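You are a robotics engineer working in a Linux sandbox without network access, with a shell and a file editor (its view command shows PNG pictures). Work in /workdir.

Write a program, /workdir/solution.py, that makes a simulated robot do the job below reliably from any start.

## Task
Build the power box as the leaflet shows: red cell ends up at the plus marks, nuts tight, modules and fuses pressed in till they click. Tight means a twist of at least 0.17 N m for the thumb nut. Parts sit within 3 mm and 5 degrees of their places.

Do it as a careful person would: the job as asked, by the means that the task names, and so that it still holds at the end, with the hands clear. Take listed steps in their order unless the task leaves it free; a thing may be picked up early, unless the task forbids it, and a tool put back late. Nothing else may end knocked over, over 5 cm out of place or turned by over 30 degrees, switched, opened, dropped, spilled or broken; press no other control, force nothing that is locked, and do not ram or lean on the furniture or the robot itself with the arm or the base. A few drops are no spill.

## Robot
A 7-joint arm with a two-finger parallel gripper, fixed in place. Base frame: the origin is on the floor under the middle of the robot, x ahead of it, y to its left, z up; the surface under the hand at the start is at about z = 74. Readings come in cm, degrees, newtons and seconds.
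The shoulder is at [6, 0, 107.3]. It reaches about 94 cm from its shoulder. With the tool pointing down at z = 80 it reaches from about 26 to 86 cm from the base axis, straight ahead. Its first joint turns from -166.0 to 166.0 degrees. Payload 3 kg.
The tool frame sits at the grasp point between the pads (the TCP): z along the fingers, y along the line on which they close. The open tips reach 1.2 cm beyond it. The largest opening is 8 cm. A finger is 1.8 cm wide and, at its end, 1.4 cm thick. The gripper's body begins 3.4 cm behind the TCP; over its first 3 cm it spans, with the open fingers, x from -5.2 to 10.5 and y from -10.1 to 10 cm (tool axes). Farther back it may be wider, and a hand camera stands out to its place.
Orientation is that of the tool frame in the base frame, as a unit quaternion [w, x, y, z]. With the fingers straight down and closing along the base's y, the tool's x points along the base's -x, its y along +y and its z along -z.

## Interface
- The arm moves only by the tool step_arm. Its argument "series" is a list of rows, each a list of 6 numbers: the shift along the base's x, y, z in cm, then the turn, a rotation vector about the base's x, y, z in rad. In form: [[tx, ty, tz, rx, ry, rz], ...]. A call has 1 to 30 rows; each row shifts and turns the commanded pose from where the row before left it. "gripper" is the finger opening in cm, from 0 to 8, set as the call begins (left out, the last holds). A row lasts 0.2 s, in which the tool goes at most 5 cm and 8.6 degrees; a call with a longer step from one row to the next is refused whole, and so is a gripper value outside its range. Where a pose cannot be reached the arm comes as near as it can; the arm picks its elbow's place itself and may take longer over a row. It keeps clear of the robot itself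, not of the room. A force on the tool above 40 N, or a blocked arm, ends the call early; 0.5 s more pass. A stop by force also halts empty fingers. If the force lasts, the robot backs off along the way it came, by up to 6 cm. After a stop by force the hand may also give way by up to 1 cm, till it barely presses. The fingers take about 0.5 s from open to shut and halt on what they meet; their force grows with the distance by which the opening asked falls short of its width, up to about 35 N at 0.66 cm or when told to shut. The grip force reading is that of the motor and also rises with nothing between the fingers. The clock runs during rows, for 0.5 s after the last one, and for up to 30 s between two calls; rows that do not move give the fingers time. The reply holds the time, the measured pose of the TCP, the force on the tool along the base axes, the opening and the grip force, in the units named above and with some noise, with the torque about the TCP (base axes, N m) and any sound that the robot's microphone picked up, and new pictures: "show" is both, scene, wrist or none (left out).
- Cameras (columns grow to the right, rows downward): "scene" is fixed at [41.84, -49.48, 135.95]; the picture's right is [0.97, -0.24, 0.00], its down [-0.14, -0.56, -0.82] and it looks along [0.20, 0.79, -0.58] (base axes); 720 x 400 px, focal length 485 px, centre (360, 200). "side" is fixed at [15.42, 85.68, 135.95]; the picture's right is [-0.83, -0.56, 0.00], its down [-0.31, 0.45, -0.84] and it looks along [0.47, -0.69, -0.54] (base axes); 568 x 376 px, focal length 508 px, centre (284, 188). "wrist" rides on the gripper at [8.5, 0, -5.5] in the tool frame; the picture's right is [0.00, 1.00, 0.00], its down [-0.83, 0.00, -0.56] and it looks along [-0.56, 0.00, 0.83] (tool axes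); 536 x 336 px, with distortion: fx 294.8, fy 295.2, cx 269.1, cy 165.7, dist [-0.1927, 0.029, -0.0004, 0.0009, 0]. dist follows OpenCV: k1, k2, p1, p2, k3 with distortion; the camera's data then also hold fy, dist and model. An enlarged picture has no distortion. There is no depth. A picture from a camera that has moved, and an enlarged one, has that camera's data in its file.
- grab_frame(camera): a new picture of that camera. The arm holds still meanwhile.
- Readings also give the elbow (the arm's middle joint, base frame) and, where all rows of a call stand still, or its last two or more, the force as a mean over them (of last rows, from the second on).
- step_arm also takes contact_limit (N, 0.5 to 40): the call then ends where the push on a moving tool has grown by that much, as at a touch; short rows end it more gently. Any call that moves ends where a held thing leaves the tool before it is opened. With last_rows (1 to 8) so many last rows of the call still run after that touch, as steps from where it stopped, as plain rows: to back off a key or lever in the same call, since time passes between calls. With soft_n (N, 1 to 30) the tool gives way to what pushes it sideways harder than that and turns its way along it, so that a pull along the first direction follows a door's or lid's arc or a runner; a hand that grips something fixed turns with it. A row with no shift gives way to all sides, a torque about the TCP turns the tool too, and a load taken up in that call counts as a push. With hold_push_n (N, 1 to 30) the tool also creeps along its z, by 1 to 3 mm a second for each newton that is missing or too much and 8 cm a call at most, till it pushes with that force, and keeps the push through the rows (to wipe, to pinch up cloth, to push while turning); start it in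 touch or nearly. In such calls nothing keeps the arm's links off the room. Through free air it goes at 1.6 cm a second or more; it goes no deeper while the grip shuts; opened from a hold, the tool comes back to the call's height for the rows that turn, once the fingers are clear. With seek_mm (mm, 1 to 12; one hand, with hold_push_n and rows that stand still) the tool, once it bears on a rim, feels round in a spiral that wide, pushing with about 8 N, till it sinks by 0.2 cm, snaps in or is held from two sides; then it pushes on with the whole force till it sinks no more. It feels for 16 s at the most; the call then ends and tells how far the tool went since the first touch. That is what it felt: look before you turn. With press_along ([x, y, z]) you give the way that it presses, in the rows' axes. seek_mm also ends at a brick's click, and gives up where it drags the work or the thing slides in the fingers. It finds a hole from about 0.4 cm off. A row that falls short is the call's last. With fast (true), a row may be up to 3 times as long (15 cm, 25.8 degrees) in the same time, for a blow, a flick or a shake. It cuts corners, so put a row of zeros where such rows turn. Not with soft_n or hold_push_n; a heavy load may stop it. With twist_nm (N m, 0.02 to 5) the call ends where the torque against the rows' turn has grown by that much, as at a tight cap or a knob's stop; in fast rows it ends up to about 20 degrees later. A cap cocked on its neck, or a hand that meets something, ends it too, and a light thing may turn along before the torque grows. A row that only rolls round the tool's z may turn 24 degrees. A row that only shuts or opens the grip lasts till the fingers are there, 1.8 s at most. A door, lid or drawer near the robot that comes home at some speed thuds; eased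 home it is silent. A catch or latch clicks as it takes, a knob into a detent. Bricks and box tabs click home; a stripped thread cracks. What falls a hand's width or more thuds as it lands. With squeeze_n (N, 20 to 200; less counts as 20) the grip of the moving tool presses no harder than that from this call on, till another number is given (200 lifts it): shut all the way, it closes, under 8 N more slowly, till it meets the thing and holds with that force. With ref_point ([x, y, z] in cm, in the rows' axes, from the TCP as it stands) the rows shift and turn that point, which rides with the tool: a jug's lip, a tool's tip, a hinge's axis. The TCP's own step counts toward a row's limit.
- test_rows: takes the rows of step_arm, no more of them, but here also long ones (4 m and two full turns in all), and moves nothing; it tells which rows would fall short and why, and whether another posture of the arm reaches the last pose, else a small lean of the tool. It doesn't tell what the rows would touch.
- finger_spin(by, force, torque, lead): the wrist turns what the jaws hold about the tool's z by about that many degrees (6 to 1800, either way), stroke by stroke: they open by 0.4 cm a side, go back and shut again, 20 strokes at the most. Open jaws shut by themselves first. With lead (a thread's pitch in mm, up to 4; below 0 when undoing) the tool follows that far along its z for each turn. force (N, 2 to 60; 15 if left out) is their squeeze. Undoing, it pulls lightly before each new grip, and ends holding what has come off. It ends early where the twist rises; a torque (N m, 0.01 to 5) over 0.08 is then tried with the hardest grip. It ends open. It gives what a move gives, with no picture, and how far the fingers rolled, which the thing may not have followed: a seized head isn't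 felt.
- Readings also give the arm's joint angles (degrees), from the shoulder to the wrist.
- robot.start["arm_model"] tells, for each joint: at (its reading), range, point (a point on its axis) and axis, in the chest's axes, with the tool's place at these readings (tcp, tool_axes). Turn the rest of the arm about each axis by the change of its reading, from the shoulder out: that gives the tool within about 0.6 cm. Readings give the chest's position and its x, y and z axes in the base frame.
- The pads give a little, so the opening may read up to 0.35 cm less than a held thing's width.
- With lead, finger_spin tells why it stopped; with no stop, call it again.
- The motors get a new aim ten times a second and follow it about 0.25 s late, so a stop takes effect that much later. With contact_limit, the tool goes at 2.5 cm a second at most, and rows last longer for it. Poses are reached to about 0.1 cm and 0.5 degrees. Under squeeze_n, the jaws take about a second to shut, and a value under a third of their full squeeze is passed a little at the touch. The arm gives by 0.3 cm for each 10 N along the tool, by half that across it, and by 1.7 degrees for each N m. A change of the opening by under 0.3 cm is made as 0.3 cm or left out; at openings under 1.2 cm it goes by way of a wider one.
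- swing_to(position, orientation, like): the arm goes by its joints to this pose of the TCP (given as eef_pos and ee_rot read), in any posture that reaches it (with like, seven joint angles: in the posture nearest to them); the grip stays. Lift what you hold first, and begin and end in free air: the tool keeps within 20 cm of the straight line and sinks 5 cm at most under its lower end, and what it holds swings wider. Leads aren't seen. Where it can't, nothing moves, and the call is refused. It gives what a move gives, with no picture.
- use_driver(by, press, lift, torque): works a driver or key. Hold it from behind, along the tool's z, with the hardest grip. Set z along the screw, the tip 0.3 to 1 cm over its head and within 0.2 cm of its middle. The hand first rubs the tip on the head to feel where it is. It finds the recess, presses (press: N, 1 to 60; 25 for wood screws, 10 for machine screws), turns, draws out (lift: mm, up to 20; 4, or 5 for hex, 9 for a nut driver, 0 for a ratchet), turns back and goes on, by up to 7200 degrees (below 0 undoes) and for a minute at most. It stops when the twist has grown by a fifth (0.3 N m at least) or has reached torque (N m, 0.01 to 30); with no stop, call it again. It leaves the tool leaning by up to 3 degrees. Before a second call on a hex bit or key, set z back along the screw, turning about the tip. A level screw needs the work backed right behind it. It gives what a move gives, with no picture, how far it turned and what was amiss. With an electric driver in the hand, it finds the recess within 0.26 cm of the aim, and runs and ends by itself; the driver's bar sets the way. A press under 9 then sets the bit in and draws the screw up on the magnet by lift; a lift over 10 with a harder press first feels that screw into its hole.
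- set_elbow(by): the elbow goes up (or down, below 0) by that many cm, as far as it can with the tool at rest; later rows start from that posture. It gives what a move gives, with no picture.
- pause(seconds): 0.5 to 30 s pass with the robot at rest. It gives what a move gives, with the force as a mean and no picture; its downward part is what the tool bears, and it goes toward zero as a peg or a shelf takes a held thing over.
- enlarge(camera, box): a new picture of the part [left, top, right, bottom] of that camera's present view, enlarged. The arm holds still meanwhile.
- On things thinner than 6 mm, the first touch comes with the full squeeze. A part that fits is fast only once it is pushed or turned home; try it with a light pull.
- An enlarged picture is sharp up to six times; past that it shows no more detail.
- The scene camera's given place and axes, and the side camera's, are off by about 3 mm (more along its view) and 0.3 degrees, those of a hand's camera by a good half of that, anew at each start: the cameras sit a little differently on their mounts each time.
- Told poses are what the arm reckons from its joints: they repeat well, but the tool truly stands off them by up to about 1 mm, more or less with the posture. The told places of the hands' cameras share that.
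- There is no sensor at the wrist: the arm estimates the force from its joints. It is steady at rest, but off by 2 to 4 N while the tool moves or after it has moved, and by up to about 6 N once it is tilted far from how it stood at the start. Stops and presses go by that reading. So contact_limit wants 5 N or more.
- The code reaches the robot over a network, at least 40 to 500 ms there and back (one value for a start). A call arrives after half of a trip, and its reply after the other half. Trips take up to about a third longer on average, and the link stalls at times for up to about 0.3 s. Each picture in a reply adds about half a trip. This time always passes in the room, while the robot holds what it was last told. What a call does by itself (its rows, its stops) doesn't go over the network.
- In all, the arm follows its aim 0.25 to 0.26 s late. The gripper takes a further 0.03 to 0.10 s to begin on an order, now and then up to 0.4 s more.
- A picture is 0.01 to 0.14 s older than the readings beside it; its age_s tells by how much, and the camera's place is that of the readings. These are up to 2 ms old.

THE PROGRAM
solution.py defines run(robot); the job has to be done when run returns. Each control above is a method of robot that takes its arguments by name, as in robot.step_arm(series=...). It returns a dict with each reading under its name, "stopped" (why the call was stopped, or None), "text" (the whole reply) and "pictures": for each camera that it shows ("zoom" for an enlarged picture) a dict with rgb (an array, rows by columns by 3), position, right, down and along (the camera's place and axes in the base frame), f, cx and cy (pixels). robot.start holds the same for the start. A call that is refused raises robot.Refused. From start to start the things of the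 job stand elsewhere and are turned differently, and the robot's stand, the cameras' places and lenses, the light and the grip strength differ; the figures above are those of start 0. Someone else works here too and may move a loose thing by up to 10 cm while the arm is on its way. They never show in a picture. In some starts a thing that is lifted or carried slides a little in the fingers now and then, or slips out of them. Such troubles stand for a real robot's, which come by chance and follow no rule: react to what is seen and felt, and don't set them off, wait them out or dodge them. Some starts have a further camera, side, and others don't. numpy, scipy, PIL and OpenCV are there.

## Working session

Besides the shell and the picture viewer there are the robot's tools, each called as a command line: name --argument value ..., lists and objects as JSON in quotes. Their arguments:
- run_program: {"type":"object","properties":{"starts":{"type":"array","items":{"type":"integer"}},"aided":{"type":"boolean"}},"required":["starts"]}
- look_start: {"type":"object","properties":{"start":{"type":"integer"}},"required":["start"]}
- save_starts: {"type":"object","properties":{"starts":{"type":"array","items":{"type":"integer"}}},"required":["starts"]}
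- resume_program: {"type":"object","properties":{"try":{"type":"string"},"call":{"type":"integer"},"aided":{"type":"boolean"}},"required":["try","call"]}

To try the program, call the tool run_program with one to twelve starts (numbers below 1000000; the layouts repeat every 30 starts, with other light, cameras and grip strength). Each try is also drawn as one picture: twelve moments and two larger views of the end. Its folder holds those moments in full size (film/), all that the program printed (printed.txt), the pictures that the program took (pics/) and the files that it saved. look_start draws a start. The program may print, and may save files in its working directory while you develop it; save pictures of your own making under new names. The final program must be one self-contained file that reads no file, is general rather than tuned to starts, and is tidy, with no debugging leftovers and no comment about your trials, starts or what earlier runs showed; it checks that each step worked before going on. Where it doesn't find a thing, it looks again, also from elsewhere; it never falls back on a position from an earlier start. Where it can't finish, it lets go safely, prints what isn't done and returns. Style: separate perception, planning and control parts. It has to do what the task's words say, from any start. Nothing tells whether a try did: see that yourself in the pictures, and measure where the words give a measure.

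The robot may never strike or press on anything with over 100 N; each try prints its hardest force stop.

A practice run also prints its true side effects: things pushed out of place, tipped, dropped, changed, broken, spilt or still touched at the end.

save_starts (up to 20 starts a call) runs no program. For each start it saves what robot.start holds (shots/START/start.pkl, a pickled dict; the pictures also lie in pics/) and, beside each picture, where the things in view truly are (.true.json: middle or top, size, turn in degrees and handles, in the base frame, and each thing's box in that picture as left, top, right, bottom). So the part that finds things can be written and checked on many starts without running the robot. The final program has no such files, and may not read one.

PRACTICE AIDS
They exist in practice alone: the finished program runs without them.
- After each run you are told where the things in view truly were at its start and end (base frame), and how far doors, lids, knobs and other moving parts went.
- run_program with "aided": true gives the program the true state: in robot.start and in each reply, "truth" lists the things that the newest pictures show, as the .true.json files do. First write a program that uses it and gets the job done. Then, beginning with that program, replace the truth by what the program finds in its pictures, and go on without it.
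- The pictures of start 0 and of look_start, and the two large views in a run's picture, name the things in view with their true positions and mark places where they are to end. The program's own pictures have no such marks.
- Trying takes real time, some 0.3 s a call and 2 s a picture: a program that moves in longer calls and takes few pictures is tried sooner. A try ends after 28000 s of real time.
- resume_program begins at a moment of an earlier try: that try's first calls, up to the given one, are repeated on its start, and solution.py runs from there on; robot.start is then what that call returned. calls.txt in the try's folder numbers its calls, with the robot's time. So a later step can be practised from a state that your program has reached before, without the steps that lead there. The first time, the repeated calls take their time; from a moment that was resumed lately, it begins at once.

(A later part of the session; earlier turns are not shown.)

```bash
cd /workdir && cat src/70_arm.py src/75_lookout.py src/90_job.py
```

```text
# ======================================================================================
# Control: the arm, the gripper and the wrist camera
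# ======================================================================================

STILL = [0.0] * 6


class Arm:
    """Drives the robot and keeps its latest readings. Moves start from the measured pose."""

    def __init__(self, robot):
        self.robot = robot
        self.kinematics = Kinematics(robot.start["arm_model"], np.array(robot.start["chest position"]))
        self.lens = robot.start["pictures"]["wrist"]
        self.frame = np.array(self.lens["rgb"].shape[1::-1])
        self.gain, self.mounting, self.clicks = None, np.eye(4), 0
        self.read(robot.start)

    def read(self, reply):
        w, x, y, z = reply["ee_rot"]
        self.tool = pose(reply["eef_pos"], Rotation.from_quat([x, y, z, w]).as_matrix())
        self.joints = np.array(reply["joint angles"], float)
        self.gap, self.force = reply["finger_gap"], np.array(reply["ft_force"], float)
        self.gripping = self.gap > 0.25 and reply["gripper_force"] > 10.0
        self.stopped, self.text = reply["stopped"], reply["text"]
        sounds = " ".join(line for line in self.text.splitlines() if line.startswith("heard"))
        self.clicks += "snap" in sounds or "click" in sounds

    def steps(self, rows, **options):
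        """Runs rows of shifts and turns; says whether they all ran."""
        for first in range(0, len(rows), 30):
            self.read(self.robot.step_arm(series=np.array(rows[first:first + 30], float).tolist(), **options))
            if self.stopped:
                return False
        return True

    def follow(self, path, **options):
        """Goes through poses, in straight rows from each to the next."""
        poses = [self.tool]
        for goal in path:
            poses += between(poses[-1], goal, 4.5, 8.2)
        return self.steps([difference(a, b) for a, b in zip(poses, poses[1:])], **options)

    def move(self, goal, length=4.0, **options):
        return self.follow(between(self.tool, goal, length, 7.5), **options)

    def lower(self, goal, length, limit, slack, **options):
        """Moves to a pose till the tool bears on something; says whether it came within 'slack' of it.

        The force reading wanders, so a stop is believed only when a second try gets no farther.
        """
        left = np.inf
        while not self.move(goal, length, contact_limit=limit, **options) and apart(self.tool, goal)[0] > slack:
            before, left = left, apart(self.tool, goal)[0]
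            if left > before - 0.3:
                break
        return apart(self.tool, goal)[0] <= slack

    def swing(self, goal, joints):
        x, y, z, w = Rotation.from_matrix(goal[:3, :3]).as_quat().tolist()
        self.read(self.robot.swing_to(position=goal[:3, 3].tolist(), orientation=[w, x, y, z], like=joints.tolist()))
        if apart(self.tool, goal)[0] > 1.0:
            raise Trouble("the arm did not get to where it was sent")

    def grip(self, opening):
        self.steps([STILL] * (2 + int(abs(opening - self.gap) > 1.5)), gripper=float(np.clip(opening, 0.0, 8.0)))

    def spin(self, squeeze, torque):
        """Screws down what is between the jaws till it stops; returns the twist that the wrist felt then."""
        for _ in range(4):
            self.read(self.robot.finger_spin(by=900, force=squeeze, torque=torque, lead=1.0))
            if "stopped" in self.text:
                break
        slipping = re.search(r"at about ([\d.]+) N m", self.text)
        return torque if "rose to the torque" in self.text else float(slipping[1]) if slipping else 0.0

    def lens_pixels(self, points):
        """Where points fall in the wrist camera's own, distorted picture."""
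        local = apply(inverse(self.tool @ MOUNT @ self.mounting), points)
        flat = np.clip(local[:, :2] / np.maximum(local[:, 2:], 0.5), -1.3, 1.3)
        squared = (flat ** 2).sum(1, keepdims=True)
        k1, k2 = self.lens["dist"][:2]
        return self.lens["f"] * flat * (1 + k1 * squared + k2 * squared ** 2) + (self.lens["cx"], self.lens["cy"])

    def picture(self, centre, width):
        """An enlarged wrist picture, 'width' pixels of the camera's own wide."""
        size = np.clip(width, self.frame[0] / 6, self.frame[0]) * self.frame / self.frame[0]
        low = np.clip(np.asarray(centre) - size / 2, 0, self.frame - size)
        picture = self.robot.enlarge(camera="wrist", box=[int(v) for v in np.r_[low, low + size]])["pictures"]["zoom"]
        if self.gain is None:
            self.gain = white_balance(picture["rgb"])
        return View(picture, self.gap, self.gain, self.mounting)

    def picture_of(self, points):
        """The most enlarged wrist picture that holds these points."""
        pixels = np.clip(self.lens_pixels(np.asarray(points, float)), 0, self.frame)
        low, high = pixels.min(0), pixels.max(0)
        return self.picture((low + high) / 2, ((high - low + 6) * self.frame[0] / self.frame).max())

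    def picture_ahead(self):
        """All that the wrist camera sees over the finger tips."""
        rows = self.lens_pixels(apply(self.tool, [(0.9, 0.0, TIP)]))[0, 1]
        return self.picture((self.frame[0] / 2, rows / 2), rows * self.frame[0] / self.frame[1])


# ======================================================================================
# Control: getting about and looking round
# ======================================================================================

class Lookout:
    """Takes the hand from place to place, high over the things, and keeps the scene up to date."""

    TURNS = (0, 50, -50, 100, -100, 25, -25, 75, -75)
    PITCHES = (-15, -5, 5, 15, 25, 35)

    def __init__(self, arm, planner, scene):
        self.arm, self.planner, self.scene = arm, planner, scene
        self.not_found = []

    def rise(self):
        left = self.scene.table + SAFE_HEIGHT + CELL_LENGTH * bool(self.scene.held) - self.arm.tool[2, 3]
        if left > 0.5:
            self.arm.move(raised(self.arm.tool, left))

    def travel(self, goal, joints, gap=None):
        """Goes up, swings over to above a pose, and comes down to it gently. 'joints' is a posture near it."""
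        arm, room = self.arm, Room(self.scene)
        overhead = self.planner.overhead(goal, joints, room)
        if not overhead:
            raise Trouble("the arm cannot come down there from above")
        self.rise()
        if not self.planner.swings_clear(arm.joints, overhead[1], arm.gap, room):
            for end in (arm.tool, overhead[0]):
                drawn_in = pose(np.r_[52.0 * unit(end[:2, 3]), self.scene.table + 34.0], aimed(yaw_of(end))[:3, :3])
                posture = arm.kinematics.posture(drawn_in)
                if posture is not None:
                    arm.swing(drawn_in, posture)
        arm.swing(*overhead)
        self.scene.track(arm.tool)
        if gap is not None and not arm.lower(goal, 2.0, 12, 0.5, gripper=float(gap)):
            raise Trouble("the hand met something on its way down")

    def face(self, point, distance, first=0, part=None):
        """Turns the camera on a point, from the side from which a part there shows best."""
        standing = part and part.kind in FUSES and abs(part.pose[2, 2]) > 0.9
        slant = 2 if standing or part and first % 2 else 0
        found, turns, pitches = [], np.roll(self.TURNS, -first), np.roll(self.PITCHES, -slant)
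        for tool, joints in self.planner.viewpoints(point, distance, Room(self.scene), turns, pitches):
            found.append((self.scene.hidden_share(part, (tool @ MOUNT)[:3, 3]) if part else 0.0, tool, joints))
            if found[-1][0] < 0.08:
                break
        if found:
            self.travel(*min(found, key=lambda entry: round(entry[0], 1))[1:])
        return bool(found)

    def look_at(self, point, distance, first=0, part=None):
        if self.face(point, distance, first, part):
            self.scene.update(self.arm.picture_ahead())

    def examine(self, part, first):
        """Looks at a part and all round it; returns it as it is now, or None if it is gone."""
        scene = self.scene
        self.look_at(part.middle, 26.0, first, part)
        part = scene.nearest(part.kind, part.middle, 5.0)
        if part and part.kind in [USB, NUT] + FUSES:
            scene.update(self.arm.picture_of(part.surroundings(2.2)), doubted=part)
            return scene.nearest(part.kind, part.middle, 3.0)
        return part

    def find_case(self, attempt=0):
        """Takes wide views of the table till the case is found, and the leaflet, whose drawings look like it."""
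        for y, first in itertools.product((10.0, 45.0, -30.0), (0, 1)):
            if self.face(np.array([68.0, y, self.scene.table]), 50.0, first + 2 * attempt):
                self.scene.update(self.arm.picture(self.arm.frame / 2, self.arm.frame[0]))
            if self.scene.of(CASE) and self.scene.of(LEAFLET):
                break
        if not self.scene.of(CASE):
            raise Trouble("the case is nowhere to be seen")

    def calibrate(self, attempt):
        """Finds how the camera sits on the hand and how high the table is; returns the plus wells."""
        arm, scene, pads, views = self.arm, self.scene, [], []
        arm.grip(2.0)
        for first in (0, 3, 4):
            if self.face(scene.case.middle - 1.3 * Z, 30.0, first + attempt):
                views.append(arm.picture_of(apply(scene.case.pose, CASE.body[1].vertices * (1.1, 1.15, 1.0))))
                if len(pads) < 2:
                    tips = apply(arm.tool, [(1.2, y, z) for y in (-3.2, 3.2) for z in (-0.8, 1.6)])
                    pads.append((arm.picture_of(tips), arm.gap))
        if not views:
            raise Trouble("the case is out of reach")
        start = settled(views[0], CASE, scene.case.pose, scene.bodies(views[0], scene.case), 0.8)[0]
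        mounting, case, supports = calibrate(pads, [(view, scene.bodies(view, scene.case)) for view in views], start)
        if min(supports[:len(pads)]) < 0.55 or min(supports[len(pads):]) < 0.7:
            scene.forget(scene.case)
            raise Trouble("the views of the case do not agree")
        arm.mounting = mounting
        for part in scene.parts:
            part.pose = raised(part.pose, case[2, 3] - scene.table)
        scene.table, scene.case_way = case[2, 3], case[:3, 0]
        scene.place_case(case)
        return plus_wells(views, case)

    def search(self, needed):
        """Looks for the missing things: first where any vanished, then all over the table, then from other sides."""
        scene = self.scene
        tiles = [np.array([x, scene.case.middle[1] + y, scene.table]) for x, y in
                 ((76, 0), (76, 33), (48, 33), (48, 0), (48, -33), (76, -33))]
        looks = [(point, 36.0, 0) for point in scene.vanished[::-1][:2]] + [(tile, 41.0, 0) for tile in tiles]
        looks += [(point, 30.0, side) for point in scene.vanished[::-1][:2] for side in (3, 4)]
        looks += [(tile + (3.0 * side, 9.0 * side, 0), 36.0, 1 + (side < 0)) for side in (1, -1) for tile in tiles]
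        for point, distance, first in looks:
            if all(kind in self.not_found and kind not in needed for kind in scene.missing()):
                break
            self.look_at(point, distance, first)
        scene.vanished, self.not_found = [], scene.missing()
        if CASE in self.not_found:
            self.find_case()


# ======================================================================================
# The job
# ======================================================================================

TABLE_HEIGHT = 74.0              # roughly; the calibration refines it
COMPUTING_ERRORS = (ValueError, IndexError, QhullError, cv2.error)   # from a picture that gives too little to work on


class Job:
    """Works through the leaflet's steps; after a setback it looks again and goes on."""

    def __init__(self, robot):
        self.troubles = (Trouble, robot.Refused) + COMPUTING_ERRORS
        self.arm, self.scene = Arm(robot), Scene(TABLE_HEIGHT)
        self.planner = Planner(self.arm.kinematics)
        self.strategy, self.lookout = Strategy(self.planner, self.scene), Lookout(self.arm, self.planner, self.scene)
        self.hand = Hand(self.arm, self.planner, self.scene, self.lookout)
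        self.steps = build_steps(WELLS)

    def choose(self, seats, setbacks):
        """A loose part and an empty seat for it: the easiest pair, or another one after a setback."""
        pairs = [(part, seat) for seat in seats for part in self.scene.loose(seat.kind)]
        if not pairs:
            raise Trouble("a part is nowhere to be seen")

        def effort(pair):
            part, seat = pair
            return quarter_turns(part.pose, seat.rest), np.linalg.norm(part.middle - self.scene.case.middle)

        pairs = sorted([pair for pair in pairs if effort(pair)[0] < 2] or pairs, key=effort)
        return pairs[setbacks // 2 % len(pairs)]

    def make_move(self, seats, setbacks):
        """Moves one part: into its seat, or a step nearer to it."""
        self.planner.variety = min(0.7 * (setbacks // 2), 3.0)
        self.lookout.search([seat.kind for seat in seats])
        part, seat = self.choose(seats, setbacks)
        part = self.lookout.examine(part, setbacks)
        if part is None or not self.scene.of(CASE):
            raise Trouble(f"{seat.name} is not where it was")
        part, move, home = self.strategy.next_move(part, seat)
        if home:
            self.hand.fit(part, seat, move)
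            seats.remove(seat)
            print("in place:", seat.name)
        elif part is self.scene.case:
            self.hand.pull_case(move)
        elif isinstance(move, Drag):
            self.hand.drag(part, move)
        else:
            self.hand.pick(part, move)
            self.hand.carry(move.path)
            self.hand.set_down(move.target)

    def recover(self):
        """Empties the hand and takes it up."""
        for attempt in range(6):
            try:
                if self.scene.held and attempt < 4:
                    self.hand.put_aside(self.strategy, attempt)
                elif self.scene.held:
                    self.hand.let_go()
                elif self.arm.gripping:
                    self.hand.release()
                return self.lookout.rise()
            except self.troubles as trouble:
                print("setback:", trouble)

    def prepare(self):
        """Finds the case, calibrates the camera on it and reads its marks."""
        for attempt in range(4):
            try:
                self.lookout.find_case(attempt)
                self.steps = build_steps(self.lookout.calibrate(attempt))
                return
            except self.troubles as trouble:
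                print("setback:", trouble)
                self.recover()
        raise Trouble("gave up on the case")

    def take_step(self, seats):
        """Fills the seats of one step of the leaflet."""
        setbacks = 0
        for _ in range(10 + 8 * len(seats)):
            if not seats:
                break
            empty = len(seats)
            try:
                self.make_move(seats, setbacks)
            except self.troubles as trouble:
                print("setback:", trouble)
                setbacks += 1
                self.recover()
            setbacks *= len(seats) == empty
        if seats:
            raise Trouble("gave up on " + seats[0].name)

    def build(self):
        self.prepare()
        for seats in self.steps:
            self.take_step(seats)


def run(robot):
    job = Job(robot)
    try:
        job.build()
    except Exception as trouble:     # whatever it is, the hand still has to let go safely
        print("stopping:", trouble)
    job.recover()
    left = [seat.name for seats in job.steps for seat in seats]
    print("not done: " + ", ".join(left) if left else "the power box is built")
```

```bash
cd /workdir && cat src/80_hand.py; cat dev/x_log.py; cat dev/lib.py; cat dev/brief.sh
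```

```text
# ======================================================================================
# Control: handling the parts
# ======================================================================================

NUT_TORQUE = 0.35                # N m; twice what counts as tight
SURELY_TIGHT = 0.25              # N m; tight, with room for the error of the reading
LIGHT_SQUEEZE = 15               # N
FIRM_SQUEEZE = 60                # N; more than the gripper has
MOST_PUSH = 34.0                 # N


class Hand:
    """Picks parts up, sets them down, and fits them into the case."""

    def __init__(self, arm, planner, scene, lookout):
        self.arm, self.planner, self.scene, self.lookout = arm, planner, scene, lookout
        self.width, self.rest, self.missed = 0.0, None, {}

    def wrongly_missed(self, part):
        """Whether a thing has been found again just where a close view missed it; glare can spoil such a view."""
        return np.linalg.norm(self.missed.pop(part.kind, np.inf) - part.middle) < 0.5

    def approach(self, part, tool, joints, gap):
        """Hovers over a part and checks its pose; returns the tool's pose corrected to it."""
        planned, middle = part.pose, part.middle
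        self.lookout.travel(self.planner.hover(tool, gap, Room(self.scene, part)), joints, gap)
        if self.wrongly_missed(part):
            return tool
        self.scene.update(self.arm.picture_of(part.surroundings(1.7)))
        goal = part.pose @ inverse(planned) @ tool
        far, wide = apart(tool, goal)
        if part not in self.scene.parts or far > 0.7 or wide > 10.0:
            self.missed[part.kind] = middle
            raise Trouble(f"the {part.kind.name} is not where it was")
        return goal

    def pick(self, part, transfer):
        arm, scene, grasp = self.arm, self.scene, transfer.grasp
        goal = self.approach(part, grasp.tool, transfer.joints, grasp.opening)
        if not (arm.lower(raised(goal, 2.5), 1.0, 10, 0.5) and arm.lower(goal, 0.5, 8, 0.25)):
            raise Trouble(f"the fingers met something beside the {part.kind.name}")
        arm.grip(0.0)
        if not -0.5 < arm.gap - grasp.width < 0.2:
            arm.grip(grasp.opening)
            scene.forget(part)
            raise Trouble(f"the fingers did not close on the {part.kind.name} as they should")
        self.width, self.rest = arm.gap, part.kind.resting(part.pose)
        scene.held, scene.hold = part, grasp.hold @ shift(*difference(goal, arm.tool)[:3] @ goal[:3, :3] * (1, 0, 1))

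    def check_grip(self):
        """Keeps the held part's pose up to date, or gives the part up for lost."""
        scene, part = self.scene, self.scene.held
        if "left the tool" in self.arm.text or self.arm.gap < self.width - 0.45:
            scene.forget(part)
            scene.vanished.append(np.r_[self.arm.tool[:2, 3], scene.table + 2.0])
            scene.held = None
            raise Trouble(f"the {part.kind.name} slipped out of the fingers")
        scene.track(self.arm.tool)

    def carry(self, path):
        level = max(p[2, 3] for p in path)
        across = max(i for i, p in enumerate(path) if p[2, 3] > level - 0.01) + 1
        done = self.arm.follow(path[:across])
        self.check_grip()
        if done and level > path[-1][2, 3] + 0.05:
            self.arm.lower(path[-1], 1.0, 12, 0.4)
            self.check_grip()
        if apart(self.arm.tool, path[-1])[0] > 0.8:
            raise Trouble(f"the {self.scene.held.kind.name} was stopped on its way")

    def measure_hold(self, also=()):
        """Sees how the part sits in the fingers. Returns the picture, which holds the other points too;
        or None if the part has slid too far to be sure of it."""
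        scene, part = self.scene, self.scene.held
        view = self.arm.picture_of(np.vstack([part.surroundings(1.25), *also]))
        where, support = held_pose(view, part.kind, part.pose, self.arm.tool, scene.bodies(view, part))
        if support < 0.35:
            return None
        part.pose, scene.hold = where, inverse(where) @ self.arm.tool
        return view

    def release(self, gently=False):
        """Opens the fingers. Easing the squeeze first keeps a light part from springing away."""
        gap = self.arm.gap
        if gently and gap > 1.2:
            self.arm.grip(gap + 0.1)
        self.arm.grip(gap + 0.8)
        self.scene.held = None

    def set_down(self, target):
        """Sets the held part on the table. One that may be left leaning has to be found again."""
        arm, part = self.arm, self.scene.held
        sure = self.measure_hold() is not None
        goal = shift(*apply(target, part.kind.middle) - part.middle) @ arm.tool
        goal = raised(goal, table_lift(goal, self.scene.table - 0.1))
        if sure:
            arm.move(raised(goal, 0.9))
        touched = arm.lower(raised(goal, -0.7), 0.12, 5, 1.1)
        self.check_grip()
        if sure and not touched:
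            raise Trouble(f"the {part.kind.name} met something above the table")
        self.release(gently=True)
        part.pose, part.sharpness = target, 0.0
        if not sure or all(abs(target[2, 2] - rest[2, 2]) > 0.01 for rest in part.kind.rests):
            self.scene.forget(part)
        arm.move(raised(arm.tool, 3.0), 1.0)

    def put_aside(self, strategy, first):
        """Looks round with the part in the hand, and sets it down on a free spot as it lay before."""
        arm, scene = self.arm, self.scene
        self.check_grip()
        scene.case.sharpness = 0.0
        self.lookout.look_at(scene.case.middle, 38.0, first)
        self.check_grip()
        if not scene.of(CASE):
            self.lookout.find_case()
        grasp = Grasp(arm.tool, scene.hold, self.width, self.width, joints=arm.joints)
        transfer = strategy.to_free_spot(grasp, self.rest)
        self.carry(transfer.path)
        self.set_down(transfer.target)

    def let_go(self):
        """Lowers the held part onto whatever is under it and opens the fingers."""
        self.arm.lower(raised(self.arm.tool, self.scene.table - self.arm.tool[2, 3]), 0.5, 6, 0.3)
        self.scene.forget(self.scene.held)
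        self.release()

    def drag(self, part, drag):
        """Slides a part over the table under the shut finger tips."""
        arm = self.arm
        goal = self.approach(part, drag.tool, drag.joints, 0.0)
        arm.lower(raised(goal, 0.7), 1.0, 8, 0.3)
        arm.lower(raised(goal, -0.4), 0.12, 5, 0.75)
        if abs(arm.tool[2, 3] - goal[2, 3]) > 0.35:
            raise Trouble(f"the finger tips did not find the top of the {part.kind.name}")
        arm.move(shift(*drag.step) @ arm.tool, 0.5, hold_push_n=6, press_along=[0, 0, -1])
        part.pose, part.sharpness = shift(*drag.step) @ part.pose, 0.0
        arm.move(raised(arm.tool, 3.0), 1.0)

    def pull_case(self, drag):
        """Takes the case by a post and slides it over the table."""
        arm, scene = self.arm, self.scene
        if not arm.lower(self.approach(scene.case, drag.tool, drag.joints, 3.0), 1.0, 8, 0.3):
            raise Trouble("the fingers met something beside the post")
        arm.grip(0.0)
        start = arm.tool
        if 0.3 < arm.gap < 0.9:
            arm.move(shift(*drag.step) @ start, 0.3)
        arm.grip(3.0)
        scene.place_case(shift(*0.85 * difference(start, arm.tool)[:2]) @ scene.case.pose)
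        scene.case.sharpness = 0.0
        self.lookout.look_at(scene.case.middle, 36.0)

    def ease_in(self, goal, seat):
        """Lowers the held part into its seat, feeling for the way in where it catches."""
        arm, slack = self.arm, 0.3
        limit, beyond = (5, 0.45) if seat.kind is NUT else (10, 0.15)
        over = raised(goal, arm.tool[2, 3] - goal[2, 3] - 0.1)
        arm.follow(between(over, raised(goal, -beyond), 0.25, 7.0), contact_limit=limit)
        for feel in (False, True, False, True):
            self.check_grip()
            if arm.tool[2, 3] < goal[2, 3] + slack:
                break
            if feel:
                arm.steps([STILL] * 3, hold_push_n=8, seek_mm=4, press_along=[0, 0, -1])
            else:
                arm.move(raised(arm.tool, goal[2, 3] - beyond - arm.tool[2, 3]), 0.25, contact_limit=limit + 2)
        self.check_grip()
        off, deepest = difference(goal, arm.tool), 0.35 + seat.proud * (seat.kind is CELL)
        return -deepest < off[2] < slack and np.linalg.norm(off[:2]) < 0.65

    def insert(self, seat, local):
        """Brings the held part from above its seat to a pose in the case's frame."""
        arm, scene = self.arm, self.scene
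        for _ in range(2):
            view = self.measure_hold([scene.deck_round(local, 4.0)])
            if view is None:
                raise Trouble(f"{seat.name} has slid in the fingers")
            if not (scene.refit_case(view) or self.wrongly_missed(scene.case)):
                self.missed[CASE] = scene.case.middle
                raise Trouble("the case is not where it was")
            goal = scene.case.pose @ local @ scene.hold
            if self.ease_in(goal, seat):
                return
            arm.move(raised(arm.tool, goal[2, 3] + seat.rise - arm.tool[2, 3]), 0.5)
            self.check_grip()
        raise Trouble(f"{seat.name} does not go in")

    def inspect(self, part, seat, place):
        """How far a part stands proud of its place in the case's frame, and how far it is turned."""
        arm, scene = self.arm, self.scene
        arm.move(raised(arm.tool, max(0.0, part.middle[2] + 6.5 - arm.tool[2, 3])))
        heights = [0.0, *np.arange(seat.proud or 0.7, seat.proud + seat.rise - 1.1, 0.7)]
        for side in (None, 1, 2):
            if side:
                self.lookout.face(part.middle, 20.0, side, part)
            view = arm.picture_of(np.vstack([part.surroundings(1.4), scene.deck_round(place, 3.0)]))
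            scene.refit_case(view)
            where, support = seated_pose(view, part.kind, scene.case.pose @ place, heights, scene.bodies(view, part))
            if support > (0.6 if side else 0.4):
                scene.build_in(part, inverse(scene.case.pose) @ where)
                error = difference(scene.case.pose @ place, where)
                return error[2], abs(np.degrees(error[5]))
        scene.forget(part)
        raise Trouble(f"{seat.name} is not in its place")

    def press(self, part, place, most):
        """Presses a part down with the shut finger tips; returns how far it then stands proud."""
        arm, kind = self.arm, part.kind
        top = apply(self.scene.case.pose @ place, kind.corners)
        top = np.r_[(top.min(0) + top.max(0))[:2] / 2, top[:, 2].max()]
        touch = self.planner.touch(top, Room(self.scene, part))
        if touch is None:
            raise Trouble(f"the hand cannot press on the {kind.name}")
        self.lookout.travel(raised(touch.tool, 2.2), touch.joints, 0.0)
        idle, clicks = arm.force, arm.clicks
        arm.move(raised(touch.tool, -0.4), 0.15, contact_limit=6)
        for _ in range(24):
            push, proud = arm.force - idle, arm.tool[2, 3] - touch.tool[2, 3]
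            enough = 12.0 if arm.clicks > clicks else min(most, 28.0)
            if push[2] > most or proud < -0.5 or proud < 0.15 and push[2] > enough:
                break
            arm.steps([np.r_[0.008 * push[:2], -0.22, 0, 0, 0]])
        proud = arm.tool[2, 3] - touch.tool[2, 3]
        arm.move(raised(arm.tool, 4.5))
        return proud

    def screw_down(self, part, seat, place, holding):
        """Runs a nut down its post and tightens it with a firm grip; takes a new hold where that is needed."""
        arm = self.arm
        facing, joints = aimed(yaw_of(arm.tool))[:3, :3], arm.joints
        if holding:
            arm.spin(LIGHT_SQUEEZE, NUT_TORQUE)
        for _ in range(4):
            twist = arm.spin(FIRM_SQUEEZE, NUT_TORQUE) if holding else 0.0
            if self.inspect(part, seat, place)[0] < 0.35 and twist >= SURELY_TIGHT:
                return
            hold = pose(apply(part.pose, NUT_HEIGHT * Z / 2), facing) @ shift(z=-0.6)
            self.lookout.travel(raised(hold, 3.0), joints, 4.2)
            holding = arm.lower(hold, 0.5, 8, 0.25)
        raise DeadEnd(f"{seat.name} does not get tight on its post")

    def push_home(self, part, seat, place):
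        """Makes sure that a part which has been let go is home, and presses it there if need be."""
        proud, turned = (seat.proud, 0.0) if part.kind in FUSES else self.inspect(part, seat, place)
        if turned > 3.5:
            raise Trouble(f"{seat.name} is turned by {turned:.0f} degrees")
        if part.kind in [USB, LAMP] + FUSES:
            if not any(abs(self.press(part, place, MOST_PUSH)) < 0.25 for _ in range(2)):
                raise Trouble(f"{seat.name} does not click home")
        elif proud > 0.3 and abs(self.press(part, place, 15.0)) > 0.3:
            raise Trouble(f"{seat.name} does not go down")

    def deliver(self, seat, transfer, local):
        """Takes the held part into its seat and says whether it is still held; if not, it may have dropped in."""
        scene, part = self.scene, self.scene.held
        try:
            self.carry(transfer.path)
            self.insert(seat, local)
        except Trouble as trouble:
            if scene.held or np.linalg.norm(difference(self.arm.tool, transfer.path[-1])[:2]) > 1.0:
                raise
            print("setback:", trouble)
            scene.parts.append(part)
            return False
        return True

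    def fit(self, part, seat, transfer):
        """Picks a part up, fits it into its seat, and makes sure that it is home."""
        scene = self.scene
        local = inverse(scene.case.pose) @ transfer.target
        place = raised(local, -seat.proud)
        self.pick(part, transfer)
        holding = self.deliver(seat, transfer, local)
        scene.held = None
        scene.build_in(part, place)
        try:
            if part.kind is NUT:
                self.screw_down(part, seat, place, holding)
            else:
                self.release()
                self.push_home(part, seat, place)
        except Trouble:
            part.seat = None
            raise
        scene.build_in(part, place)


# ---- dev only: logging against the truth ----
import pickle, time, os, traceback, builtins
KN={'power box case':CASE,'battery cell':CELL,'copper link':LINK,'clamp plate':PLATE,'thumb nut':NUT,'usb module':USB,'lamp module':LAMP,'fuse holder':HOLDER,**{f.name:f for f in FUSES}}
class D: truth=[]; pics=[]; job=None; calls=0; t0=time.time(); last={}; time=0
def f2(v,n=2): return np.round(np.array(v,float),n).tolist()
LOG=[]
def say(*a):
    with open('log.txt','a') as fh: builtins.print(f'[{D.calls} {D.time:.0f}s]',*a,file=fh)
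def print(*a):
    say(*a)
    if not str(a[0]).startswith('in place'): builtins.print(*a)
def spy(name):
    f=globals()[name]
    def g(*a,**k):
        r=f(*a,**k); LOG.append((name,r,a)); return r
    globals()[name]=g
for _n in ('fit','calibrate','held_pose','seated_pose','settled'): spy(_n)
def last(name): return [l[1] for l in LOG if l[0]==name][-1]
def true_of(kind,mid):
    T=[t for t in D.truth if KN.get(t['name']) is kind]
    return min(T,key=lambda t:np.linalg.norm(t['centre']-mid)) if T else None
def err(kind,where,axes=np.eye(3)):
    mid=apply(where,kind.middle); t=true_of(kind,mid)
    if not t: return ''
    dy=wrapped(t['yaw']-heading(where[:3,0])) if kind.period and abs(where[2,2])>.9 else 0
    if kind.period==180: dy=wrapped(2*dy)/2
    return f"true-est {f2((t['centre']-mid)@axes)} tilt {t['tilt']}/{angle_between(where[:3,2],Z):.0f} dyaw {dy:.0f}"
def wrap(cls,name,before=None,after=None):
    f=getattr(cls,name)
    def g(self,*a,**k):
        LOG.clear()
        if before: before(self,*a,**k)
        r=f(self,*a,**k)
        if after: after(self,r,*a,**k)
        return r
    setattr(cls,name,g)
def snap(view,tag,parts=None):
    sc=D.job.scene; im=np.clip(view.rgb*1.3,0,255).astype(np.uint8)
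    for part in parts or sc.parts:
        p=expected_edges(view,part.kind.solids,part.pose,sc.bodies(view,part),6.0)[0]
        for q in view.project(apply(part.pose,p)): cv2.circle(im,tuple((q*16).round().astype(int)),8,(255,0,255),-1,cv2.LINE_AA,4)
    cv2.imwrite(f'v{D.calls:04d}_{tag}.jpg',im[:,:,::-1],[1,88])
def a_update(sc,r,view,doubted=None):
    pickle.dump(dict(pic=D.pics[-1],before=D.bstate,doubted=D.before.index(doubted) if doubted else None,held=D.before.index(sc.held) if sc.held else None),open(f'upd{D.calls:04d}.pkl','wb'))
    new=[p for p in sc.parts if p not in D.before]; gone=[p for p in D.before if p not in sc.parts]
    if (new or gone) and not (doubted and len(new)==len(gone)==1 and apart(new[0].pose,gone[0].pose)[0]<.3 and new[0].kind is gone[0].kind):
        say(' scene +',[(p.kind.name,f2(p.middle,0)) for p in new],'-',[(p.kind.name,f2(p.middle,0)) for p in gone]); snap(view,'scene')
        for n,r,a in LOG:
            if n=='settled' and any(a[1] is p.kind for p in gone): say('      ',a[1].name,f2(r[0][:3,3],1),round(r[0][2,2]),'sup',round(r[1],2))
    D.view=view
wrap(Scene,'update',lambda sc,*a,**k:(setattr(D,'before',list(sc.parts)),setattr(D,'bstate',dict(parts=[(p.kind.name,p.pose,p.seat,p.sharpness) for p in sc.parts],table=sc.table,foot=[],gain=D.job.arm.gain,mount=D.job.arm.mounting))),a_update)
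wrap(Lookout,'calibrate',None,lambda s,r,*a:say('calibrated',r,'table',round(s.scene.table,2),f2(difference(np.eye(4),s.arm.mounting)*(1,1,1,57,57,57)),'sup',f2(last('calibrate')[2]),err(CASE,s.scene.case.pose)))
def a_next(s,r,part,seat):
    q,m,home=r
    if isinstance(m,Drag): say('PLAN drag',q.kind.name,f2(q.middle,1),f2(m.step,1),'pitch',round(pitch_of(m.tool)))
    else: say('PLAN',q.kind.name,f2(q.middle,1),'HOME' if home else f'stage {f2(m.target[:2,3],0)}',f'yaw {yaw_of(m.grasp.tool):.0f}>{yaw_of(m.path[-1]):.0f} pitch {pitch_of(m.grasp.tool):.0f}>{pitch_of(m.path[-1]):.0f} w {m.grasp.width} open {m.grasp.opening} level {max(p[2,3] for p in m.path)-74:.0f}',err(q.kind,q.pose))
wrap(Strategy,'next_move',None,a_next)
wrap(Hand,'approach',None,lambda s,r,part,tool,*a:say(' hover corr',f2(apart(r,tool)),[round(r[1],2) for n,r,a in LOG if n=='settled' and a[1] is part.kind],err(part.kind,part.pose)))
wrap(Hand,'pick',None,lambda s,r,*a:say(' gap',s.arm.gap,f2(s.arm.force,1)))
def a_hold(s,view,*a):
    ax=s.arm.tool[:3,:3]; say(' hold: nominal',err(s.scene.held.kind,D.exp,ax))
    first,final=[l[1] for l in LOG if l[0]=='fit'][0],last('held_pose')
    for tag,(w,sup) in [('tight',first)]+[('slid',final)]*(final is not first):
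        d=difference(D.exp,w); say('   ',tag,f2((apply(w,s.scene.held.kind.middle)-apply(D.exp,s.scene.held.kind.middle))@ax),f2(np.degrees(d[3:]@ax),1),'sup',round(sup,2),err(s.scene.held.kind,w,ax))
    view=view or View(D.pics[-1][0],s.arm.gap,s.arm.gain,s.arm.mounting)
    snap(view,'hold',[s.scene.held,s.scene.case]); pickle.dump((D.pics[-1],D.exp,s.scene.held.kind.name,s.arm.tool,s.arm.gain,s.arm.mounting,[(p.kind.name,p.pose) for p in s.scene.parts if p is not s.scene.held]),open(f'hold{D.calls:04d}.pkl','wb'))
wrap(Hand,'measure_hold',lambda s,*a:setattr(D,'exp',s.scene.held.pose),a_hold)
wrap(Scene,'refit_case',lambda s,v:setattr(D,'c0',s.case.pose),lambda s,r,v:(say('   case',f2(difference(D.c0,last('fit')[0])[[0,1,5]]*(1,1,57)),'sup',round(last('fit')[1],2),err(CASE,s.case.pose)),setattr(D,'view',v)))
wrap(Hand,'ease_in',lambda s,*a:setattr(D,'c1',D.calls),lambda s,r,goal,seat:say(' ease_in',r,'calls',D.calls-D.c1,f2(difference(goal,s.arm.tool)[:3]),f2(s.arm.force,1)))
wrap(Hand,'inspect',None,lambda s,r,part,*a:(say(' inspect',f2(r),'sup',round(last('seated_pose')[1],2),err(part.kind,part.pose)),snap(D.view,'seated',[part,s.scene.case])))
wrap(Hand,'release',lambda s,**k:say(' release: tool-goal',f2(difference(D.target@s.scene.hold,s.arm.tool)*(1,1,1,57,57,57)),f2(s.arm.force,1)) if D.target is not None else None)
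D.target=None
wrap(Hand,'set_down',lambda s,t:setattr(D,'target',t),lambda s,r,t:setattr(D,'target',None))
wrap(Hand,'press',lambda s,*a:setattr(D,'k',s.arm.clicks),lambda s,r,*a:say(' press',round(r,2),'clicks',s.arm.clicks-D.k))
wrap(Arm,'spin',None,lambda s,r,*a:say(' spin',r,[l for l in s.text.splitlines() if l.startswith(('fingers r','stopped','heard'))],f2(s.tool[:3,3]),f2(s.force,1)))
def b_move(job,seats,setbacks):
    sc=job.scene
    pickle.dump(dict(parts=[(p.kind.name,p.pose,p.seat,p.sharpness) for p in sc.parts],table=sc.table,foot=sc.footprints,van=sc.vanished,gain=job.arm.gain,mount=job.arm.mounting,
        left=[[(s.name,s.place) for s in st] for st in job.steps],plus=D.plus,calls=D.calls),open(f'state{D.calls:04d}.pkl','wb'))
wrap(Job,'make_move',b_move)
_bs=build_steps
def build_steps(p): D.plus=p; return _bs(p)
_init=Job.__init__
def init(self,robot): D.job=self; _init(self,robot)
Job.__init__=init
_run=run
def instrument(robot):
    for name in ('step_arm','swing_to','enlarge','finger_spin','pause','set_elbow'):
        def g(_f=getattr(robot,name),_n=name,**kw):
            D.calls+=1; r=_f(**kw); D.time=r.get('time',D.time)
            if _n=='enlarge':
                D.truth=r.get('truth') or []; D.pics=[(r['pictures']['zoom'],D.job.arm.gap,D.truth)]
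            else:
                for l in r['text'].splitlines():
                    if l.startswith(('heard','fingers r')) or l.startswith('stopped') and 'as much as was asked' not in l: say('   !',l[:150])
            return r
        setattr(robot,name,g)
def run(robot):
    instrument(robot); t=time.process_time()
    if RESUME:
        st=pickle.load(open(RESUME,'rb')); s0=pickle.load(open('/workdir/shots/0/start.pkl','rb'))
        s0.update({k:v for k,v in robot.start.items() if k!='pictures'}); robot.start=s0; D.calls=st['calls']
        def build(job):
            sc=job.scene; sc.table,sc.footprints,sc.vanished=st['table'],st['foot'],st['van']; job.arm.gain,job.arm.mounting=st['gain'],st['mount']
            for n,w,seat,sh in st['parts']:
                p=sc.case if n=='case' else Part([k for k in KINDS if k.name==n][0],w); p.pose,p.seat,p.sharpness=w,seat,sh; sc.parts.append(p)
            job.steps=[[s for s in a if any(n==s.name and np.allclose(w,s.place) for n,w in b)] for a,b in zip(build_steps(st['plus']),st['left'])]
            if 'experiment' in globals(): return experiment(job)
            for seats in job.steps: job.take_step(seats)
        Job.build=build
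    def loud(f):
        def g(*a):
            try: return f(*a)
            except (Trouble,DeadEnd,robot.Refused): raise
            except Exception: print(traceback.format_exc()); raise
        return g
    Job.make_move=loud(Job.make_move); Job.build=loud(Job.build); Hand.put_aside=loud(Hand.put_aside)
    try: _run(robot)
    except Exception: print(traceback.format_exc())
    say('END real',round(time.time()-D.t0),'cpu',round(time.process_time()-t))
RESUME=None
import glob,sys,pickle,time
sys.path.insert(0,'/workdir/dev')
for f in sorted(glob.glob('/workdir/src/*.py')): exec(compile(open(f).read(),f,'exec'))
from sheet import sheet
PAL=np.array([(128,128,128),(0,0,0),(255,0,0),(255,128,0),(255,255,0),(0,200,0),(0,80,255),(255,255,255)],np.uint8)
def overlay(im,view,solids,where,col=(255,0,255),others=()):
    p,_,_,_=expected_edges(view,solids,where,others,3.0)
    for q in view.project(apply(where,p)): cv2.circle(im,tuple((q*16).round().astype(int)),8,col,-1,cv2.LINE_AA,4)
    return im
def show(view,k=1.3): return np.clip(view.rgb*k,0,255).astype(np.uint8).copy()
import json
from PIL import Image
KBY={k.name:k for k in KINDS}
def zoom_at(run,call):
    """the picture returned by a call of a full (not resumed) run"""
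    calls=[l.split() for l in open(f'/workdir/runs/{run}/calls.txt')]
    en=[int(c[0]) for c in calls if 'enlarge' in c]
    f=sorted(glob.glob(f'/workdir/runs/{run}/pics/*_zoom.json'),key=lambda p:int(p.split('/')[-1].split('_')[0]))[en.index(call)]
    p=json.load(open(f)); p['rgb']=np.array(Image.open(f[:-5]+'.png').convert('RGB')); return p
def scene_from(st):
    sc=Scene(st['table']); sc.footprints=list(st['foot']); sc.log=[]
    for n,w,seat,sh in st['parts']:
        p=sc.case if n=='case' else Part(KBY[n],w); p.pose,p.seat,p.sharpness=w,seat,sh; sc.parts.append(p)
    return sc
#!/bin/bash
# brief.sh run: the unusual lines of a run's log
awk '/setback|stopping|not done|Traceback|Error|END|calibrated|PLAN drag|! stopped|thud|crack|ease_in False|spin True/ || (/scene \+/ && !/\- \[\]/) || /ease_in True calls [3-9]/ {print substr($0,1,190)}' /workdir/runs/$1/log.txt
```

```bash
cd /workdir && awk -F'[][ ]' '$2>=165 && $2<=215' runs/044_start786/log.txt | cut -c1-260; sed -n 168,190p runs/044_start786/calls.txt | cut -c1-200; ls runs/044_start786 | head -50
```

```text
[167 324s] PLAN thumb nut [57.2, 23.3, 74.9] HOME yaw 0>-6 pitch -0>-0 w 2.45 open 4.45 level 14 true-est [0.14, -0.12, -0.14] tilt 0/0 dyaw 0
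[170 332s]  hover corr [0.03, 0.0] [np.float64(1.0)] true-est [0.15, -0.1, -0.14] tilt 0/0 dyaw 0
[173 338s]  gap 2.33 [0.5, 0.0, 2.4]
[175 342s]  hold: nominal true-est [-0.1, -0.16, 0.03] tilt 0/0 dyaw 0
[175 342s]     tight [0.03, 0.01, 0.03] [0.0, -0.2, -0.0] sup 0.92 true-est [-0.13, -0.17, -0.0] tilt 0/0 dyaw 0
[175 342s]    case [-0.12, -0.01, -0.1] sup 0.99 true-est [0.11, -0.19, -0.06] tilt 0/0 dyaw 0
[176 344s]  ease_in True calls 1 [0.04, -0.03, -0.01] [-0.9, -0.4, 1.1]
[177 364s]    ! fingers rolled: 90.0
[177 364s]    ! stopped: the grip shut on nothing
[177 364s]  spin 0.0 ['fingers rolled: 90.0', 'stopped: the grip shut on nothing'] [77.99, 17.98, 87.51] [0.5, -0.3, 1.6]
[178 384s]    ! fingers rolled: 180.0
[178 384s]    ! stopped: the grip shut on nothing
[178 384s]  spin 0.0 ['fingers rolled: 180.0', 'stopped: the grip shut on nothing'] [77.92, 17.79, 87.25] [-1.7, 2.2, 2.9]
[180 385s]    case [0.08, -0.05, 0.06] sup 0.95 true-est [0.03, -0.14, -0.06] tilt 0/0 dyaw 0
[183 387s]    case [-0.02, 0.03, 0.09] sup 1.0 true-est [0.05, -0.17, -0.06] tilt 0/0 dyaw 0
[185 391s]    case [-0.05, 0.07, -0.22] sup 0.89 true-est [0.1, -0.23, -0.06] tilt 0/0 dyaw 0
[185 391s] setback: a thumb nut is not in its place
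168 326.4 s swing_to
169 332.1 s step_arm
170 332.3 s enlarge
171 334.5 s step_arm
172 336.4 s step_arm
173 337.8 s step_arm
174 341.7 s step_arm
175 341.8 s enlarge
176 343.8 s step_arm
177 363.8 s finger_spin
178 383.8 s finger_spin
179 384.8 s step_arm
180 385.0 s enlarge
181 386.1 s step_arm
182 387.4 s swing_to
183 387.7 s enlarge
184 391.1 s swing_to
185 391.3 s enlarge
186 393.5 s swing_to
187 393.7 s enlarge
188 396.6 s swing_to
189 396.8 s enlarge
190 399.3 s swing_to
calls.txt
film
film.png
hold0030.pkl
hold0046.pkl
hold0062.pkl
hold0077.pkl
hold0094.pkl
hold0109.pkl
hold0124.pkl
hold0159.pkl
hold0175.pkl
hold0238.pkl
log.txt
pics
printed.txt
solution.py
state0011.pkl
state0034.pkl
state0050.pkl
state0066.pkl
state0082.pkl
state0098.pkl
state0113.pkl
state0128.pkl
state0138.pkl
state0148.pkl
state0163.pkl
state0185.pkl
state0245.pkl
state0282.pkl
state0318.pkl
state0354.pkl
state0390.pkl
state0426.pkl
state0462.pkl
state0498.pkl
state0534.pkl
state0570.pkl
state0606.pkl
state0642.pkl
state0678.pkl
state0714.pkl
state0750.pkl
state0786.pkl
state0822.pkl
state0858.pkl
state0894.pkl
state0930.pkl
state0966.pkl
```

```bash
cd /workdir && for r in runs/04[234]_start*; do grep -B4 -A1 -h " spin " $r/log.txt | grep -E "ease_in|spin" | cut -c1-200 | sed "s|^|$(basename $r) |"; done | grep -A1 ease_in | grep -v '^--' | cut -c1-230 | head -130
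```

```text
044_start786 [176 344s]  ease_in True calls 1 [0.04, -0.03, -0.01] [-0.9, -0.4, 1.1]
044_start786 [177 364s]  spin 0.0 ['fingers rolled: 90.0', 'stopped: the grip shut on nothing'] [77.99, 17.98, 87.51] [0.5, -0.3, 1.6]
```

```bash
cd /workdir && ls runs | tail -40; for r in runs/04*_start*; do grep -E "ease_in| spin " $r/log.txt 2>/dev/null | grep -B1 " spin " | grep -v '^--' | cut -c1-260 | sed "s|^|$(basename $r) |"; done | head -60
```

```text
039_start42
039_start49
039_start62
039_start65
039_start74
039_start75
039_start91
039_start93
040_start36
041_start36
042_start104
042_start123
042_start151
042_start66
043_start104
043_start180
043_start212
043_start244
043_start275
043_start307
043_start338
043_start369
043_start400
043_start431
043_start462
043_start493
044_start338
044_start512
044_start523
044_start554
044_start585
044_start616
044_start647
044_start678
044_start709
044_start721
044_start753
044_start786
045_start786
046_start786
042_start104 [193 358s]  ease_in True calls 1 [-0.05, -0.02, 0.01] [-1.3, 1.7, -0.1]
042_start104 [196 521s]  spin 0.35 ['fingers rolled: 525.0', 'stopped: the twist at the wrist rose to the torque asked for'] [70.4, 13.71, 86.47] [-0.6, 1.2, 0.6]
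042_start104 [197 533s]  spin 0.35 ['fingers rolled: 2.0', 'stopped: the twist at the wrist rose to the torque asked for'] [70.4, 13.71, 86.46] [-1.0, 1.3, 1.5]
042_start104 [212 556s]  ease_in True calls 1 [0.02, -0.04, 0.01] [-0.2, 0.7, 1.6]
042_start104 [215 708s]  spin 0.24 ['fingers rolled: 350.0', 'stopped: it turns too hard, or the strokes slip, at about 0.24 N m'] [70.47, 8.1, 86.62] [-1.0, 0.7, 1.6]
042_start104 [216 721s]  spin 0.35 ['fingers rolled: 1.0', 'stopped: the twist at the wrist rose to the torque asked for'] [70.47, 8.12, 86.61] [-1.1, 1.5, 0.0]
042_start123 [195 388s]  ease_in True calls 1 [-0.03, -0.0, -0.07] [0.1, -0.7, 1.4]
042_start123 [198 550s]  spin 0.35 ['fingers rolled: 425.0', 'stopped: the twist at the wrist rose to the torque asked for'] [65.91, -6.36, 86.6] [-0.5, -1.0, 1.7]
042_start123 [199 562s]  spin 0.35 ['fingers rolled: 1.0', 'stopped: the twist at the wrist rose to the torque asked for'] [65.91, -6.36, 86.59] [-1.7, -2.5, 1.1]
042_start123 [214 588s]  ease_in True calls 1 [-0.06, -0.03, -0.06] [-0.4, -2.0, 3.4]
042_start123 [217 738s]  spin 0.35 ['fingers rolled: 294.0', 'stopped: the twist at the wrist rose to the torque asked for'] [65.93, -11.96, 86.31] [-1.2, -3.0, 1.1]
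042_start123 [218 750s]  spin 0.35 ['fingers rolled: 1.0', 'stopped: the twist at the wrist rose to the torque asked for'] [65.93, -11.96, 86.3] [-2.8, -1.2, 1.0]
042_start151 [360 909s]  ease_in True calls 1 [0.03, -0.03, 0.14] [0.3, -4.9, -0.8]
042_start151 [363 1075s]  spin 0.35 ['fingers rolled: 422.0', 'stopped: the twist at the wrist rose to the torque asked for'] [68.1, 22.25, 86.69] [2.7, -3.2, 0.4]
042_start151 [364 1087s]  spin 0.35 ['fingers rolled: 1.0', 'stopped: the twist at the wrist rose to the torque asked for'] [68.08, 22.27, 86.68] [-0.2, -4.1, -3.4]
042_start151 [380 1115s]  ease_in True calls 1 [-0.0, -0.0, -0.03] [0.0, -3.3, -0.1]
042_start151 [383 1270s]  spin 0.35 ['fingers rolled: 312.0', 'stopped: the twist at the wrist rose to the torque asked for'] [68.96, 16.69, 86.67] [0.3, -1.6, -0.6]
042_start151 [384 1281s]  spin 0.35 ['fingers rolled: 1.0', 'stopped: the twist at the wrist rose to the torque asked for'] [68.96, 16.68, 86.67] [0.2, -2.8, -2.3]
042_start66 [185 413s]  ease_in True calls 1 [0.02, 0.05, -0.01] [1.3, 0.5, -1.0]
042_start66 [188 578s]  spin 0.35 ['fingers rolled: 521.0', 'stopped: the twist at the wrist rose to the torque asked for'] [77.55, 17.88, 87.04] [-1.5, 0.2, 0.6]
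042_start66 [189 590s]  spin 0.35 ['fingers rolled: 1.0', 'stopped: the twist at the wrist rose to the torque asked for'] [77.57, 17.89, 87.05] [-0.8, 0.8, -0.9]
042_start66 [204 618s]  ease_in True calls 1 [-0.05, 0.03, -0.0] [0.2, 1.4, 0.9]
042_start66 [207 770s]  spin 0.29 ['fingers rolled: 370.0', 'stopped: it turns too hard, or the strokes slip, at about 0.29 N m'] [76.86, 12.31, 87.03] [0.8, 1.3, 0.7]
042_start66 [208 783s]  spin 0.35 ['fingers rolled: 17.0', 'stopped: the twist at the wrist rose to the torque asked for'] [76.85, 12.33, 87.02] [0.5, 2.0, 0.0]
043_start104 [181 346s]  ease_in True calls 1 [-0.01, 0.01, 0.02] [-0.7, 1.0, 0.2]
043_start104 [184 505s]  spin 0.35 ['fingers rolled: 383.0', 'stopped: the twist at the wrist rose to the torque asked for'] [70.41, 13.73, 86.43] [-0.5, 1.8, 0.8]
043_start104 [185 517s]  spin 0.35 ['fingers rolled: 1.0', 'stopped: the twist at the wrist rose to the torque asked for'] [70.42, 13.73, 86.42] [-1.5, 0.8, -0.4]
043_start104 [200 539s]  ease_in True calls 1 [-0.08, 0.03, -0.02] [-0.5, 1.0, 1.5]
043_start104 [203 691s]  spin 0.3 ['fingers rolled: 376.0', 'stopped: it turns too hard, or the strokes slip, at about 0.30 N m'] [70.46, 8.07, 86.69] [-0.1, 0.9, -0.8]
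043_start104 [204 703s]  spin 0.35 ['fingers rolled: 1.0', 'stopped: the twist at the wrist rose to the torque asked for'] [70.46, 8.08, 86.68] [-1.2, 1.7, -0.1]
043_start180 [178 347s]  ease_in True calls 1 [-0.02, 0.01, 0.02] [1.5, 0.1, 0.8]
043_start180 [181 501s]  spin 0.29 ['fingers rolled: 406.0', 'stopped: it turns too hard, or the strokes slip, at about 0.29 N m'] [64.36, 27.56, 86.24] [2.7, -0.5, 1.7]
043_start180 [182 513s]  spin 0.35 ['fingers rolled: 11.0', 'stopped: the twist at the wrist rose to the torque asked for'] [64.35, 27.57, 86.24] [0.8, -0.7, 1.7]
043_start180 [198 539s]  ease_in True calls 1 [0.01, -0.01, -0.04] [1.3, -0.7, 1.6]
043_start180 [201 698s]  spin 0.35 ['fingers rolled: 329.0', 'stopped: the twist at the wrist rose to the torque asked for'] [65.1, 21.93, 86.4] [1.4, -0.4, 0.1]
043_start180 [202 710s]  spin 0.35 ['fingers rolled: 1.0', 'stopped: the twist at the wrist rose to the torque asked for'] [65.1, 21.94, 86.39] [1.5, -0.1, 1.5]
043_start212 [176 362s]  ease_in True calls 1 [-0.0, -0.0, -0.04] [0.1, 0.0, 1.2]
043_start212 [179 523s]  spin 0.35 ['fingers rolled: 399.0', 'stopped: the twist at the wrist rose to the torque asked for'] [66.15, 14.08, 86.52] [0.6, 0.1, -0.9]
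043_start212 [180 535s]  spin 0.35 ['fingers rolled: 1.0', 'stopped: the twist at the wrist rose to the torque asked for'] [66.16, 14.08, 86.52] [-0.1, 0.0, 0.7]
043_start212 [195 560s]  ease_in True calls 1 [0.04, 0.03, -0.0] [0.0, -0.4, 0.3]
043_start212 [198 713s]  spin 0.27 ['fingers rolled: 341.0', 'stopped: it turns too hard, or the strokes slip, at about 0.27 N m'] [66.06, 8.53, 86.53] [-0.5, 0.7, -0.9]
043_start212 [199 726s]  spin 0.35 ['fingers rolled: 17.0', 'stopped: the twist at the wrist rose to the torque asked for'] [66.08, 8.51, 86.52] [0.4, -0.9, -1.2]
043_start244 [195 356s]  ease_in True calls 1 [0.04, -0.03, 0.01] [0.5, -0.5, -0.7]
043_start244 [198 519s]  spin 0.35 ['fingers rolled: 444.0', 'stopped: the twist at the wrist rose to the torque asked for'] [66.44, 23.51, 86.09] [-1.7, 1.0, 0.6]
043_start244 [199 539s]  spin 0.35 ['fingers rolled: 2.0', 'stopped: the twist at the wrist rose to the torque asked for'] [66.44, 23.52, 86.13] [1.4, 1.3, -1.0]
043_start244 [214 562s]  ease_in True calls 1 [-0.03, -0.01, -0.07] [1.6, -1.8, 0.9]
043_start244 [217 716s]  spin 0.35 ['fingers rolled: 329.0', 'stopped: the twist at the wrist rose to the torque asked for'] [66.66, 17.97, 86.16] [1.3, -0.7, 0.8]
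043_start244 [218 728s]  spin 0.35 ['fingers rolled: 2.0', 'stopped: the twist at the wrist rose to the torque asked for'] [66.65, 17.98, 86.16] [0.0, -1.6, -0.5]
043_start275 [214 402s]  ease_in True calls 1 [0.02, 0.01, -0.0] [0.5, -0.8, 1.9]
043_start275 [217 558s]  spin 0.26 ['fingers rolled: 386.0', 'stopped: it turns too hard, or the strokes slip, at about 0.26 N m'] [67.28, 27.88, 86.27] [0.9, -1.9, 0.4]
043_start275 [218 572s]  spin 0.35 ['fingers rolled: 17.0', 'stopped: the twist at the wrist rose to the torque asked for'] [67.26, 27.89, 86.25] [0.1, 0.2, 0.8]
043_start275 [233 595s]  ease_in True calls 1 [-0.06, -0.02, -0.05] [-0.4, -2.1, 2.9]
043_start275 [236 750s]  spin 0.35 ['fingers rolled: 374.0', 'stopped: the twist at the wrist rose to the torque asked for'] [67.01, 22.34, 86.27] [-0.6, -2.0, 1.1]
043_start275 [237 761s]  spin 0.35 ['fingers rolled: 2.0', 'stopped: the twist at the wrist rose to the torque asked for'] [67.02, 22.34, 86.27] [-0.3, -1.4, 0.6]
043_start307 [191 383s]  ease_in True calls 1 [0.01, 0.02, 0.0] [0.3, -0.8, 3.1]
043_start307 [194 548s]  spin 0.35 ['fingers rolled: 421.0', 'stopped: the twist at the wrist rose to the torque asked for'] [66.98, 26.42, 86.52] [0.1, 0.5, 3.0]
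043_start307 [195 560s]  spin 0.35 ['fingers rolled: 2.0', 'stopped: the twist at the wrist rose to the torque asked for'] [66.96, 26.44, 86.52] [-0.3, -0.2, 1.4]
043_start307 [211 587s]  ease_in True calls 1 [0.05, 0.02, 0.04] [0.2, 0.8, 1.8]
043_start307 [214 733s]  spin 0.35 ['fingers rolled: 316.0', 'stopped: the twist at the wrist rose to the torque asked for'] [68.42, 21.12, 86.46] [0.5, -1.3, 3.1]
043_start307 [215 744s]  spin 0.35 ['fingers rolled: 2.0', 'stopped: the twist at the wrist rose to the torque asked for'] [68.42, 21.13, 86.46] [1.7, -0.7, 2.0]
```

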